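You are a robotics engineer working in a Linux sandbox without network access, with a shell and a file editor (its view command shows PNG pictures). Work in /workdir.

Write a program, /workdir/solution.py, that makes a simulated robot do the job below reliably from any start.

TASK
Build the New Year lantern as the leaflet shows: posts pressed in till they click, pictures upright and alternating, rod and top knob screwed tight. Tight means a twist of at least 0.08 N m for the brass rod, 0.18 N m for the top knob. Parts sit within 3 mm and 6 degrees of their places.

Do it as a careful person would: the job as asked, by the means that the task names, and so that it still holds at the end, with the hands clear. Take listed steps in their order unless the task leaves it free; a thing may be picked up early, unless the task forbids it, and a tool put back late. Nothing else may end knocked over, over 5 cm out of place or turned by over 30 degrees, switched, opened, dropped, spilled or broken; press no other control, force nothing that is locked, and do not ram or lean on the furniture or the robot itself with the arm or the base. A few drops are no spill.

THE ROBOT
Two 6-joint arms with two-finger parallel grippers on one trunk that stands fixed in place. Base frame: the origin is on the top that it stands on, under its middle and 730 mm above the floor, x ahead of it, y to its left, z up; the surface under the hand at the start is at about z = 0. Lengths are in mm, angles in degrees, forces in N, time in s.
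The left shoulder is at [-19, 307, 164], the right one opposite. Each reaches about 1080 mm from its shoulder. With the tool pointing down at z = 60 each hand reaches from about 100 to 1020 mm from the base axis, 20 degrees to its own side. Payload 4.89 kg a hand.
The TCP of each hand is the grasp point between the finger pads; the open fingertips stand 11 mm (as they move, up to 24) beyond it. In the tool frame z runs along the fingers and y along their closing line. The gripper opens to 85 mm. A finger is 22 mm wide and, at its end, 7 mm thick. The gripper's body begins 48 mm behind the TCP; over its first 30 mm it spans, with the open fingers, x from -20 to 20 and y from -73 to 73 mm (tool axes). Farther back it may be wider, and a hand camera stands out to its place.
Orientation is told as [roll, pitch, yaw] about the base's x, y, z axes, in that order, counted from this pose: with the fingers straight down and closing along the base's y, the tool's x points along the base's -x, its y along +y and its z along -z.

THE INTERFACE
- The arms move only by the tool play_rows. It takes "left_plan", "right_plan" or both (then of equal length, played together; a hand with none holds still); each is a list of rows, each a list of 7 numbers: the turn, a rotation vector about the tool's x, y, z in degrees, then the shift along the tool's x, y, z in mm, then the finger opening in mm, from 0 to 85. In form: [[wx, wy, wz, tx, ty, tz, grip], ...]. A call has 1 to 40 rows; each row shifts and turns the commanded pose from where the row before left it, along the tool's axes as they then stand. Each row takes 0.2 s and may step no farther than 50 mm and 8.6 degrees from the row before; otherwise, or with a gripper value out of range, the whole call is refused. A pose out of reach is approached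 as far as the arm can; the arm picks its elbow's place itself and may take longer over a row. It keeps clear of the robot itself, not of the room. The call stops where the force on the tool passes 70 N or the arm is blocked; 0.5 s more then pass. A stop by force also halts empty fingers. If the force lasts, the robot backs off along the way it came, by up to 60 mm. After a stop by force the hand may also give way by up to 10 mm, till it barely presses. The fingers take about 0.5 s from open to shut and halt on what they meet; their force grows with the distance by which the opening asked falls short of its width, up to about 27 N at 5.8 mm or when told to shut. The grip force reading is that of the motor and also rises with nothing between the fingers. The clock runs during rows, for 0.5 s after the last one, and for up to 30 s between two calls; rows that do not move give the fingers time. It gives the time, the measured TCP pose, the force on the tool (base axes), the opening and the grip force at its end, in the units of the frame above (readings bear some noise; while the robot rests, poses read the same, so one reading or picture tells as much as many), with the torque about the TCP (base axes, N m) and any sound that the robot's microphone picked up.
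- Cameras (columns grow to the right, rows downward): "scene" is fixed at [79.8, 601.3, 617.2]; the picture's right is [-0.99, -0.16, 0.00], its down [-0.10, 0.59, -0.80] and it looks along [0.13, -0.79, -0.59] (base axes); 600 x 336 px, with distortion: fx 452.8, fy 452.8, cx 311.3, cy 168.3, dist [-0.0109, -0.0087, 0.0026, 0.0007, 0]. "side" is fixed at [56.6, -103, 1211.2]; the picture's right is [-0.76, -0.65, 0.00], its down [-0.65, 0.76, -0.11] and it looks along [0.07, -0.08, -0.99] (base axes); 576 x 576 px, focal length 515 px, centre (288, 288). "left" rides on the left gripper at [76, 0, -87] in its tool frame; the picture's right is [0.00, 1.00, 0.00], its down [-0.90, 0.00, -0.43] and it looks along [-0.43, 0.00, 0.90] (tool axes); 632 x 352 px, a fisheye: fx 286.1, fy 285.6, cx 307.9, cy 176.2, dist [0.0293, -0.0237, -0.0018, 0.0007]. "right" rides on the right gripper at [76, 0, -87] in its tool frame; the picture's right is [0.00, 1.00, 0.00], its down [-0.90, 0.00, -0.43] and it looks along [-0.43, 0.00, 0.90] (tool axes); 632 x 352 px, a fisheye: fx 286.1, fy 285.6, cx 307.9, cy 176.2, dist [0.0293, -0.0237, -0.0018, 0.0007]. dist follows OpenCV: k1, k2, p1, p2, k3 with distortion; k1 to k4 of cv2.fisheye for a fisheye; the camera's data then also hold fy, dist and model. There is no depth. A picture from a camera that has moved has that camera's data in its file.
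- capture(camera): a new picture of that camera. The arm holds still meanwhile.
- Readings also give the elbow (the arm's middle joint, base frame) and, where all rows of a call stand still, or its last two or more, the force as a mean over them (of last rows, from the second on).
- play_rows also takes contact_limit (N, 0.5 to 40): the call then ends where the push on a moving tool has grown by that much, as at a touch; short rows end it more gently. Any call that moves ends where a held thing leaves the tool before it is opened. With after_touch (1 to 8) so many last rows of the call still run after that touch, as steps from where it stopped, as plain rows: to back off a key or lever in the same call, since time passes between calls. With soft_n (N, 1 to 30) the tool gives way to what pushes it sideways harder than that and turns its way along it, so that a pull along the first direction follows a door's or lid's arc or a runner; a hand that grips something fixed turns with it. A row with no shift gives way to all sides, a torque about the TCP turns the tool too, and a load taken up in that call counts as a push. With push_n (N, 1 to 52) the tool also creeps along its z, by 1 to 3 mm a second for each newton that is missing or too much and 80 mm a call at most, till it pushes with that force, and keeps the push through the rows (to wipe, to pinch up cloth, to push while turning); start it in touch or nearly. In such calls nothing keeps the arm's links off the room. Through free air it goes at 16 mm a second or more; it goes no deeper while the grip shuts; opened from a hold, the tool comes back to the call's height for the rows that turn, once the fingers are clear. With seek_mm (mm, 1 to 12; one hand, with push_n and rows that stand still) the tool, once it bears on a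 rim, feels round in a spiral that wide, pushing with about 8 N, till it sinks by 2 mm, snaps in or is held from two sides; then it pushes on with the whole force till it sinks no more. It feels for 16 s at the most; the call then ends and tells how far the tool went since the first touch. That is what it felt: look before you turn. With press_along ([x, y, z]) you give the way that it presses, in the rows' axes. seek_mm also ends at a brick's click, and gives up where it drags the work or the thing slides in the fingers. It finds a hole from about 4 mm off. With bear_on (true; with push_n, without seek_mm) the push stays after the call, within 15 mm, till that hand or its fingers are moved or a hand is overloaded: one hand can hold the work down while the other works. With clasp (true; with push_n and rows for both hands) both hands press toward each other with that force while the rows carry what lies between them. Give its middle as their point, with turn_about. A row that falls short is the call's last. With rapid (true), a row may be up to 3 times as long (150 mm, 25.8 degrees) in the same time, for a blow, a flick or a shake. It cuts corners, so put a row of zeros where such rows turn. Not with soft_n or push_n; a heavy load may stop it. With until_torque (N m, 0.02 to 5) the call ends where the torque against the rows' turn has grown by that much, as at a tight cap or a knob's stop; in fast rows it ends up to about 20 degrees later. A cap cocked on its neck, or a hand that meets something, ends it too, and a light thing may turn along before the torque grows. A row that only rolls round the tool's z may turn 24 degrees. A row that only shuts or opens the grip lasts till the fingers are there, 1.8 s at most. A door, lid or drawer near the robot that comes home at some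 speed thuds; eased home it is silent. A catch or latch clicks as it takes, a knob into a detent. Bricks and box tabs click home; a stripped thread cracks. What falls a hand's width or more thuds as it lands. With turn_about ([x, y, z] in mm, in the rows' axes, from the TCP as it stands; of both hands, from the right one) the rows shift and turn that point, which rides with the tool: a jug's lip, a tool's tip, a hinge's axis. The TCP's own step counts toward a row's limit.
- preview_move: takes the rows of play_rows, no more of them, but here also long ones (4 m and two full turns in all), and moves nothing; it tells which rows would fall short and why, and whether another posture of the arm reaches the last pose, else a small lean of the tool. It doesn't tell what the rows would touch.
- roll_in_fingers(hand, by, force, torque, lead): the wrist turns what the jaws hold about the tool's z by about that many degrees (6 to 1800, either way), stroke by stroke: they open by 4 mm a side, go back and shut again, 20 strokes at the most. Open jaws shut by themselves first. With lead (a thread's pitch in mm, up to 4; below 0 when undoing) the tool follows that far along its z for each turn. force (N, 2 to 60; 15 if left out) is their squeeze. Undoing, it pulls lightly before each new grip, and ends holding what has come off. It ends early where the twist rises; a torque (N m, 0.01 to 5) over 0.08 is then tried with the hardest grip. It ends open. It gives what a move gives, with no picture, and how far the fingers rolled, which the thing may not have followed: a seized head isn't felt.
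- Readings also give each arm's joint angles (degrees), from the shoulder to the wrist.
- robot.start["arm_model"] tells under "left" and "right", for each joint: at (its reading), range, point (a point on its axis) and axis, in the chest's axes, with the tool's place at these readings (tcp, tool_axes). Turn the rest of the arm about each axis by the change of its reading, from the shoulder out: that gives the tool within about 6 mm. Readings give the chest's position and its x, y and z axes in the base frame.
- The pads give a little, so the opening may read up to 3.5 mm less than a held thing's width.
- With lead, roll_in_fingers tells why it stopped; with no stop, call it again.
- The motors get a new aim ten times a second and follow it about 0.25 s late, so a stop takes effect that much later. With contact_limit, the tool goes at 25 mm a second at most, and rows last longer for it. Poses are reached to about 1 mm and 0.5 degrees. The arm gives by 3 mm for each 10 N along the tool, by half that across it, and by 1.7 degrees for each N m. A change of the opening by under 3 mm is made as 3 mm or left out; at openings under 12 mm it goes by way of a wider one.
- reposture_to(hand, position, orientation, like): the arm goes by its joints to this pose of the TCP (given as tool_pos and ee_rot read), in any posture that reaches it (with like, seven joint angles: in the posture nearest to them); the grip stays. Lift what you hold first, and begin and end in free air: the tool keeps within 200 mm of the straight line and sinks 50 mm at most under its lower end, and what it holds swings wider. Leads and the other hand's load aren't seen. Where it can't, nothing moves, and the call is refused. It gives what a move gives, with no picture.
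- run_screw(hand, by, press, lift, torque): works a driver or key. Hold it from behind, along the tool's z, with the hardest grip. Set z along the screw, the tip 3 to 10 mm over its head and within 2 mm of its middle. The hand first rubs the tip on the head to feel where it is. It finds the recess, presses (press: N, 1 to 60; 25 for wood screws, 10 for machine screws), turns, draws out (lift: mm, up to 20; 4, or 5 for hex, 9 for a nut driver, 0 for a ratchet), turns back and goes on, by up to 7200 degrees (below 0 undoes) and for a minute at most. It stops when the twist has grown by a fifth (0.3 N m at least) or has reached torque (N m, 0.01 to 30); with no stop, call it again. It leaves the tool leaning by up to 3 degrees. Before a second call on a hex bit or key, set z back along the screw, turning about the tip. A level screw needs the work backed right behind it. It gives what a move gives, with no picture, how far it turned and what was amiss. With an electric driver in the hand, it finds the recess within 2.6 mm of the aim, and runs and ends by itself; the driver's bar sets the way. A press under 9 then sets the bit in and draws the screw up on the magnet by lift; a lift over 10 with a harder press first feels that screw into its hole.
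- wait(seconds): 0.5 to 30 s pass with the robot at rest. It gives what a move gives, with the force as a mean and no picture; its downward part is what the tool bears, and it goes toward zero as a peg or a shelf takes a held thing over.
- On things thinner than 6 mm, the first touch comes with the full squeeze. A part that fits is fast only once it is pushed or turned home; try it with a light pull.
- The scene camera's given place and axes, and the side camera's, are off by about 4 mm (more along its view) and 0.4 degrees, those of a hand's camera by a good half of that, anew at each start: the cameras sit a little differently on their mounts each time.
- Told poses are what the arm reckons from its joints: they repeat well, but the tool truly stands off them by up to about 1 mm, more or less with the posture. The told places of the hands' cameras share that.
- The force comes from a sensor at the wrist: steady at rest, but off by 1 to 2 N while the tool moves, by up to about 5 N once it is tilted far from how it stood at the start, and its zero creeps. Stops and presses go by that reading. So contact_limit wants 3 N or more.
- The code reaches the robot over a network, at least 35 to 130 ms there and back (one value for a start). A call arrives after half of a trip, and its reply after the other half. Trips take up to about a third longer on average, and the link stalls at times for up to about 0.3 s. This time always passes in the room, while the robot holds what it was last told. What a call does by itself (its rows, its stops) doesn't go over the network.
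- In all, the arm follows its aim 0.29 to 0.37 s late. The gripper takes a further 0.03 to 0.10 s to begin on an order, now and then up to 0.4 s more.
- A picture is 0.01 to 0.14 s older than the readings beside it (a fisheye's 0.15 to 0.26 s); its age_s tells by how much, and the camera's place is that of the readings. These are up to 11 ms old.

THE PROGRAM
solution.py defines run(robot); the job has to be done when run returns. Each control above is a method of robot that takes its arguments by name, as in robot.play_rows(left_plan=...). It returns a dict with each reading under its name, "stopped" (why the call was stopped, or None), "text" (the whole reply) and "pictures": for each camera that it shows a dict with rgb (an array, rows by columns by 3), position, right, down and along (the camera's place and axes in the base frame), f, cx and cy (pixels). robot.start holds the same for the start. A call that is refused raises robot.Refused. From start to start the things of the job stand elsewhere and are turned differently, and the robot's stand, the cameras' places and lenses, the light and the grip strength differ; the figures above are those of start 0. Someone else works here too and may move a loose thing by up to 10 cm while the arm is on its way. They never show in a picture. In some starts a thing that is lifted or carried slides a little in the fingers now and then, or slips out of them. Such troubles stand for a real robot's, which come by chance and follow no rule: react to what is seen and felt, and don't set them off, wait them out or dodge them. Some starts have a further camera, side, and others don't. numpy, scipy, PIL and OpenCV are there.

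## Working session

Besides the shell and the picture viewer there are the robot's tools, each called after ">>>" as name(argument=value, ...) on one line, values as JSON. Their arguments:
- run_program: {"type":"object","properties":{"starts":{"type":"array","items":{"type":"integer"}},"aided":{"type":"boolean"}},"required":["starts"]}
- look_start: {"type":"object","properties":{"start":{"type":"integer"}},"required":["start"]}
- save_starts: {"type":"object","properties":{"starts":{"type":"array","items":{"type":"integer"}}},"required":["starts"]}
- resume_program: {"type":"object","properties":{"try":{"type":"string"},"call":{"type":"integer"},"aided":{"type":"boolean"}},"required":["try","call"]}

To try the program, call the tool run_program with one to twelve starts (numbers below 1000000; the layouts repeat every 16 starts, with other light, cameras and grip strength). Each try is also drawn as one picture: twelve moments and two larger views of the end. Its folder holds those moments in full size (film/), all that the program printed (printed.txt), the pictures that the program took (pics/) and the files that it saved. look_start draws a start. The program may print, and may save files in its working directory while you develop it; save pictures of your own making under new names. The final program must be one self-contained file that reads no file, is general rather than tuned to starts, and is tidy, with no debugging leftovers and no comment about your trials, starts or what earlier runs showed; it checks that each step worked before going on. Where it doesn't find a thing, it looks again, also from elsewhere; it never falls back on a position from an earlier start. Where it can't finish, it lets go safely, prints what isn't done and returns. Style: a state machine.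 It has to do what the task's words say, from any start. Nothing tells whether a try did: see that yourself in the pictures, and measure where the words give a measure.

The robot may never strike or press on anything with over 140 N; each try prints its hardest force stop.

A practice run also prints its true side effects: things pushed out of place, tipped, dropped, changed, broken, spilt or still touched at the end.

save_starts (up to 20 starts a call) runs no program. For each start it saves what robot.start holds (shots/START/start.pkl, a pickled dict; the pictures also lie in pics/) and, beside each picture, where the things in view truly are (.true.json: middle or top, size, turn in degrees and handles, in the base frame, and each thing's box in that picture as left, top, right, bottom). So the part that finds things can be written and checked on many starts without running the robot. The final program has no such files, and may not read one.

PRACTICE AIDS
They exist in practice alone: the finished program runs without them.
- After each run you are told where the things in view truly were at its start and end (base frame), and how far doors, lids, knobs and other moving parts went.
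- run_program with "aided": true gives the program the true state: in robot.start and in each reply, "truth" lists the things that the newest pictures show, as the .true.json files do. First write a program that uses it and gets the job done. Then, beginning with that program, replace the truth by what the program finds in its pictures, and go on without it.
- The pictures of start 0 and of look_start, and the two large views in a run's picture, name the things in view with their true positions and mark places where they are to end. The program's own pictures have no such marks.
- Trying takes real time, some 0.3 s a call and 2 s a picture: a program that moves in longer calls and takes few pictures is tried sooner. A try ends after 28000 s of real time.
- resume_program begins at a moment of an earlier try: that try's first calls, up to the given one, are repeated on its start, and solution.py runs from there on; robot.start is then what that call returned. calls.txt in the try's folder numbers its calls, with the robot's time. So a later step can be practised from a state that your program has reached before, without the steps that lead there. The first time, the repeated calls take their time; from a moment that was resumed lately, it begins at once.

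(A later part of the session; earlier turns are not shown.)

View /workdir/tmp/end_a.png

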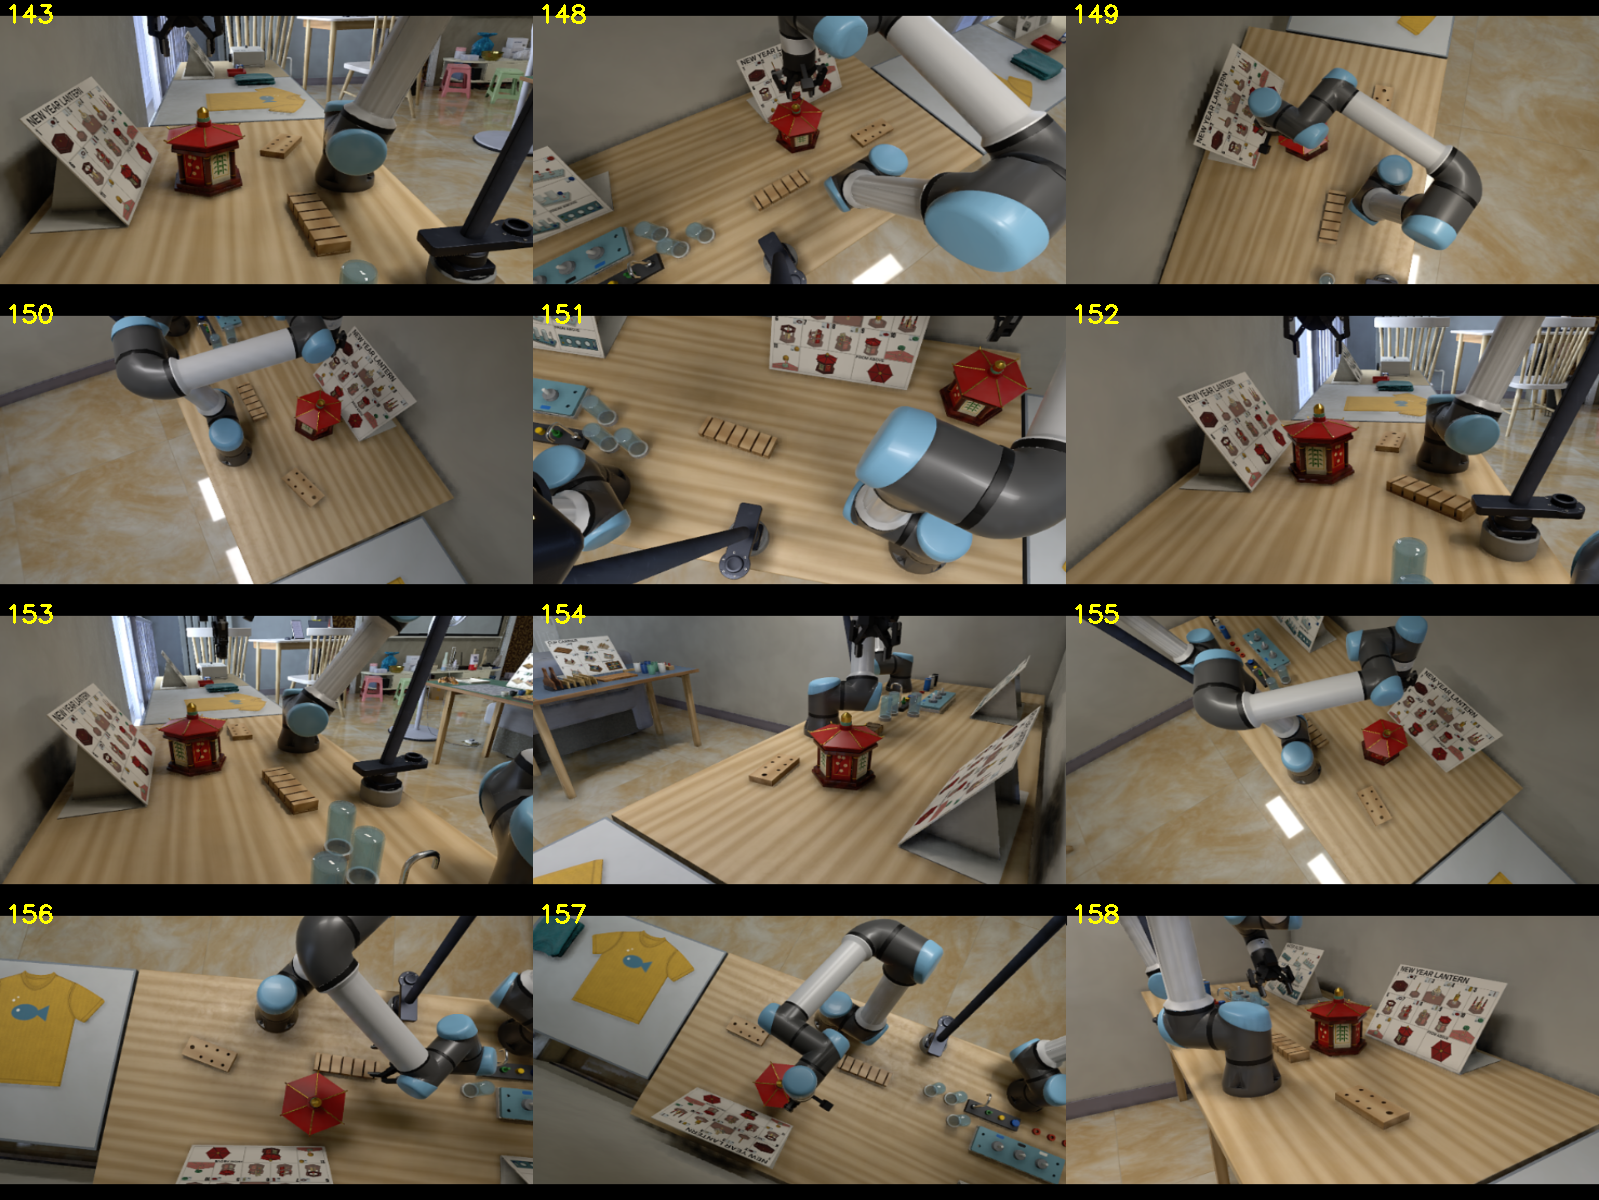

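View /workdir/tmp/end_b.png

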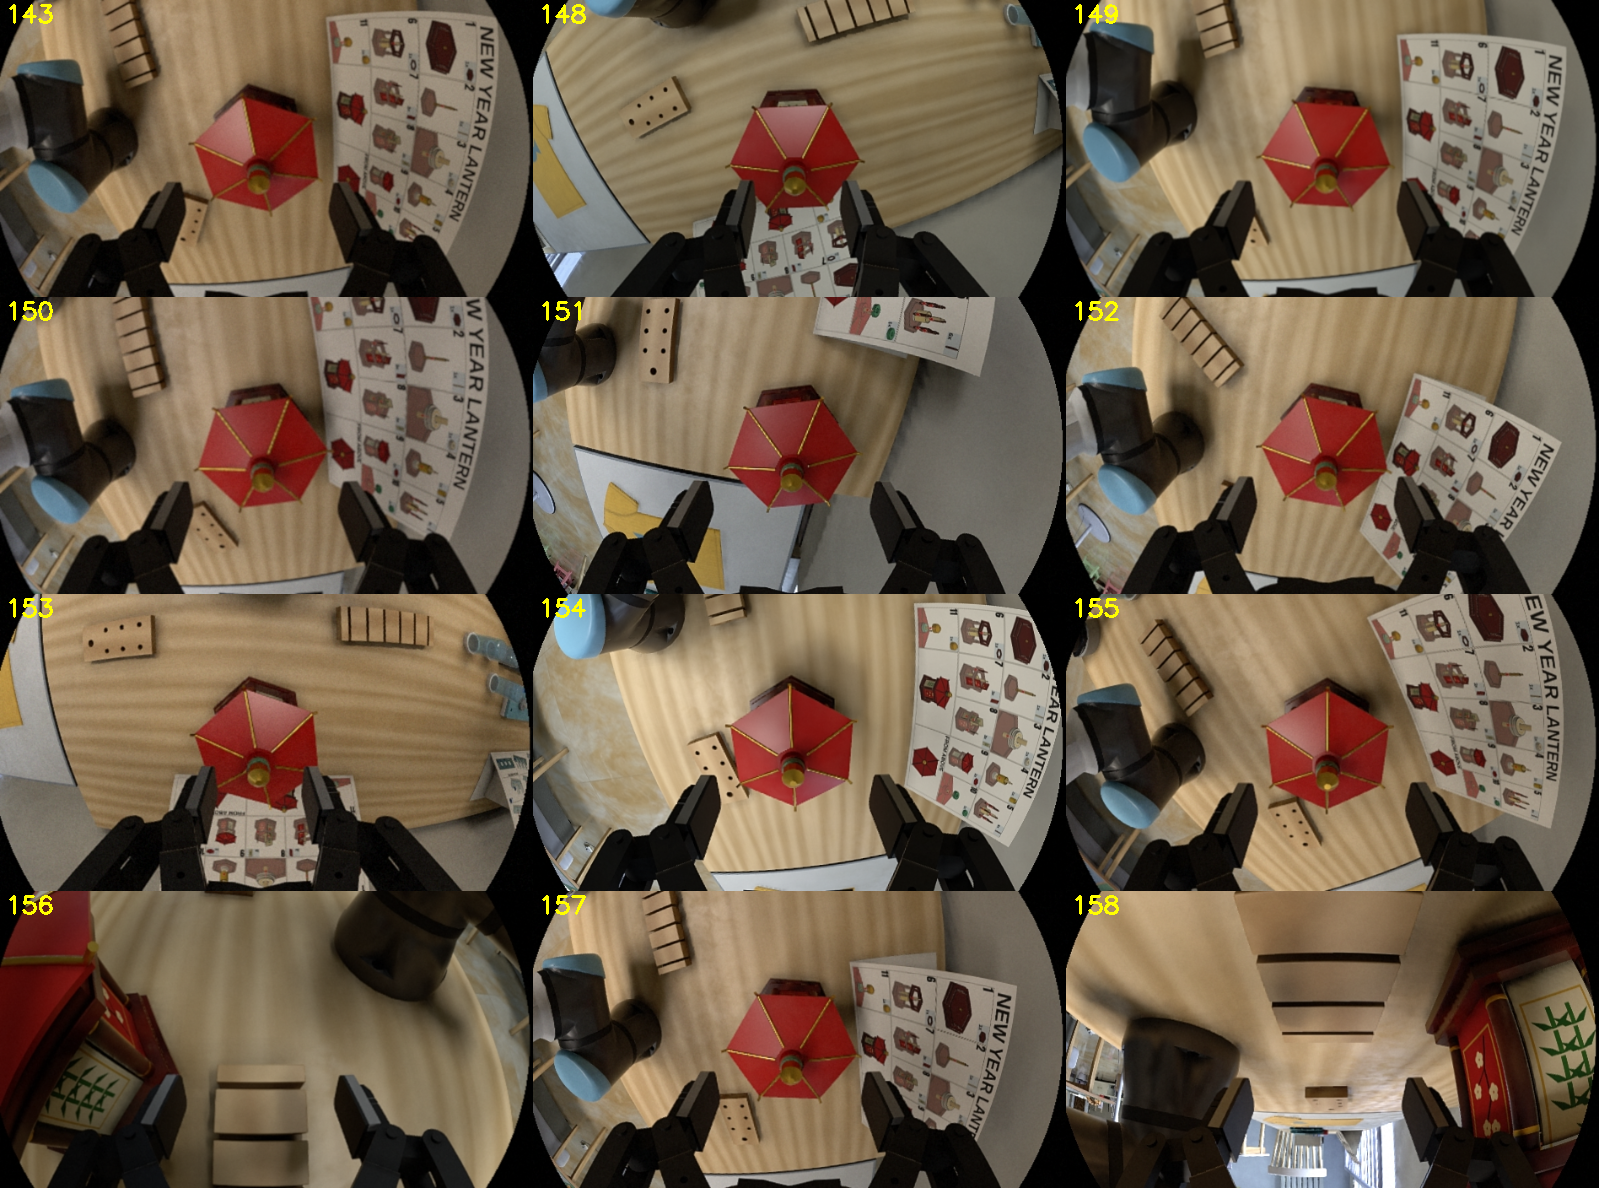

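```bash
cd /workdir; cat > tmp/meas043.py <<'E'
import numpy as np
# base(x,y,turn); ring,tube,crown,roof,jade,rod (x,y); crown turn, roof turn; 3 blossom + 3 bamboo (x,y,turn); 3 posts
D={
143:((404,-461,152),[(403,-462),(404,-461),(404,-461),(403,-461),(404,-461),(404,-461)],(91,-148),[(432,-407,-29),(343,-463,-89),(435,-513,-149),(375,-515,-29),(464,-460,-89),(372,-410,31)],[(466,-494),(342,-428),(402,-391)]),
148:((406,-312,-107),[(406,-311),(406,-312),(407,-312),(406,-311),(406,-313),(406,-312)],(73,-167),[(393,-253,12),(362,-353,-47),(465,-330,73),(419,-371,13),(450,-271,-47),(348,-294,73)],[(386,-379),(475,-296),(338,-328)]),
149:((403,-523,-135),[(404,-523),(404,-524),(403,-523),(404,-524),(404,-524),(403,-523)],(106,165),[(419,-465,-14),(345,-540,-75),(446,-566,-135),(388,-582,-14),(461,-507,-75),(360,-481,46)],[(471,-541),(336,-506),(453,-474)]),
150:((430,-430,119),[(430,-430),(429,-430),(430,-430),(430,-430),(430,-430),(431,-430)],(59,179),[(429,-491,-1),(378,-399,59),(484,-400,-61),(431,-369,-1),(377,-459,-61),(482,-461,-121)],[(395,-490),(465,-491),(466,-370)]),
151:((549,-527,-43),[(550,-528),(550,-528),(550,-527),(549,-528),(550,-527),(549,-527)],(-103,-163),[(509,-572,-42),(531,-470,18),(608,-541,-102),(590,-483,-42),(567,-585,18),(490,-513,-103)],[(483,-548),(601,-575),(565,-459)]),
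152:((405,-325,-3),[(404,-325),(403,-325),(404,-325),(405,-325),(405,-325),(405,-325)],(58,177),[(459,-297,-63),(353,-292,57),(402,-385,-3),(456,-358,58),(351,-353,-62),(407,-264,-2)],[(475,-328),(442,-266),(373,-263)]),
153:((420,-345,71),[(420,-345),(420,-346),(420,-345),(420,-345),(419,-345),(420,-345)],(71,-169),[(408,-285,11),(374,-386,-49),(478,-365,-109),(432,-404,11),(466,-305,-49),(363,-326,71)],[(489,-331),(398,-412),(466,-398)]),
154:((297,-696,82),[(297,-696),(298,-696),(298,-696),(297,-695),(298,-695),(297,-696)],(-158,-158),[(320,-752,-158),(335,-648,-38),(238,-688,82),(274,-640,-158),(260,-744,-38),(357,-703,82)],[(233,-722),(288,-765),(307,-627)]),
155:((403,-540,120),[(403,-540),(403,-540),(403,-540),(403,-539),(403,-539),(403,-540)],(-60,0),[(351,-569,-61),(404,-479,-1),(455,-570,59),(456,-509,-61),(403,-600,0),(351,-509,-121)],[(439,-479),(368,-600),(333,-539)]),
156:((392,-278,177),[(392,-279),(391,-278),(392,-279),(391,-279),(391,-278),(392,-278)],(177,-122),[(395,-217,-3),(338,-306,-63),(443,-310,57),(389,-338,-3),(341,-245,58),(446,-250,-63)],[(462,-281),(322,-275),(354,-337)]),
157:((432,-466,-134),[(432,-466),(432,-467),(432,-466),(432,-466),(432,-465),(432,-466)],(166,48),[(447,-407,-14),(373,-482,-74),(475,-508,46),(388,-424,46),(416,-524,-14),(491,-449,106)],[(383,-516),(500,-483),(413,-398)]),
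158:((393,-289,160),[(393,-289),(394,-288),(394,-289),(393,-289),(393,-288),(393,-289)],(100,-140),[(414,-232,-20),(433,-335,40),(333,-299,-80),(372,-346,-20),(354,-243,40),(454,-278,-80)],[(381,-220),(406,-358),(340,-334)])}
w=lambda a:(a+30)%60-30
for s,(b,c,t,p,q) in D.items():
    o=np.array(b[:2]); off=[np.hypot(*(np.array(x)-o)) for x in c]; k=[]
    for pts,r,a0 in((p,60.6,30),(q,70,0)):
        for x in pts:
            d=np.array(x[:2])-o; n=round((np.degrees(np.arctan2(d[1],d[0]))-b[2]-a0)/60); a=np.radians(b[2]+a0+60*n)
            off.append(np.hypot(*(d-r*np.array([np.cos(a),np.sin(a)])))); k.append(n%6)
    alt=len(set(k[:6]))==6 and len({n%2 for n in k[:3]})==1
    print(s,'max off %.1f mm'%max(off),'max turn',max(abs(w(a-b[2])) for a in list(t)+[x[2] for x in p]),'alternating',alt)
E
python tmp/meas043.py
grep -nE "open\(|imread|imwrite|pickle|np\.load|truth|debug|TODO|trial|start [0-9]|run [0-9]" solution.py | head
grep -n "^import\|^from\|^class \|^def run" solution.py
grep -n "roll_in_fingers" -B8 -A22 solution.py | sed -n 1,90p; grep -n "click\|snap" solution.py | head -20
```

```text
143 max off 1.4 mm max turn 1 alternating True
148 max off 1.1 mm max turn 1 alternating True
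149 max off 1.4 mm max turn 1 alternating True
150 max off 1.2 mm max turn 0 alternating True
151 max off 1.5 mm max turn 1 alternating True
152 max off 2.0 mm max turn 1 alternating True
153 max off 1.3 mm max turn 0 alternating True
154 max off 1.4 mm max turn 0 alternating True
155 max off 1.4 mm max turn 1 alternating True
156 max off 1.4 mm max turn 1 alternating True
157 max off 1.6 mm max turn 2 alternating True
158 max off 1.4 mm max turn 0 alternating True
5:import collections
6:import functools
7:import heapq
8:import itertools
9:import math
11:import cv2
12:import numpy as np
13:from scipy import ndimage
14:from scipy.spatial.transform import Rotation
64:class Pose:
104:class Trouble(Exception):
108:class Missing(Trouble):
262:class World:
413:class Arm:
554:class View:
846:class Kind:
952:class Thing:
997:class Evidence:
1064:class Backdrop:
1273:class Eye:
1639:class Planner:
1845:class Hand:
2035:class Step(collections.namedtuple("Step", "kind seats entry gates arrival short torque proud", defaults=(0, 0, 3.5))):
2091:class Job:
2642:def run(robot):
2017-                arm.play([arm.aim] * 8, push_n=push)
2018-        arm.line(tool + 45 * UP, 15)
2019-        return arm.snapped
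2020-
2021-    def screw(self, torque):
2022-        """Turns what is between the fingers, and leaves them open; tells whether it came this tight."""
2023-        arm = self.arm
2024-        for _ in range(5):
2025:            arm.reply = arm.robot.roll_in_fingers(hand="right", by=1080, force=15, torque=torque, lead=1.25)
2026-            arm.aim, arm.opening = arm.tool, min(arm.gap, 85.0)
2027-            why = arm.reply["stopped"] or ""
2028-            if "torque asked for" in why or "nothing" in why:
2029-                return "torque asked for" in why
2030-        return False
2031-
2032-
2033-# ---------------------------------------------------------------- the job
2034-
2035-class Step(collections.namedtuple("Step", "kind seats entry gates arrival short torque proud", defaults=(0, 0, 3.5))):
2036-    """Where a part goes. Seats and heights are in the frame of what takes it.
2037-
2038-    The part is carried to the height arrival, first meets what takes it at entry and passes tight openings at the
2039-    gates. The fingers stop short of the seat by so much, and a screwed part is then tightened to the torque.
2040-    It counts as seated where it seems to stand less than proud above its seat.
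2041-    """
2042-
2043-    def above(self, height):
2044-        """A height, counted from where the fingers stop."""
2045-        return np.subtract(height, self.seats[0].p[2] + self.short)
2046-
2047-    @property
422:        self.snapped = False
468:            self.snapped |= "heard: snap" in self.reply["text"]
1281:    def snap(self, hand="right"):
1307:                views.append(self.snap())
1328:                return self.snap()
1867:        view = eye.snap()
1933:        self.eye.confirm(self.eye.snap(), holder, disc(14, 1.5), range(-6, 7, 2))
1996:            if left < max(within, min(gates, default=0) - 3.5) or arm.snapped and arm.held.kind is POST:
2006:        """Presses straight down on a point with the shut fingertips; tells whether it snapped."""
2011:        arm.opening, arm.snapped = 0.0, False
2016:            if not arm.snapped:
2019:        return arm.snapped
2127:        undone += ["a post has not clicked"] * bool(self.unpressed)
2146:            self.views.append(self.eye.snap("left"))
2460:            view = eye.snap()
2477:        self.hand.measure_held(self.eye.snap(), gauged=True)
2483:        gates, arm.snapped = step.above(step.gates), False
2499:                if not arm.snapped:
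2501:                self.unpressed = None if arm.snapped else part
2509:            raise Missing(post, "did not click")
```

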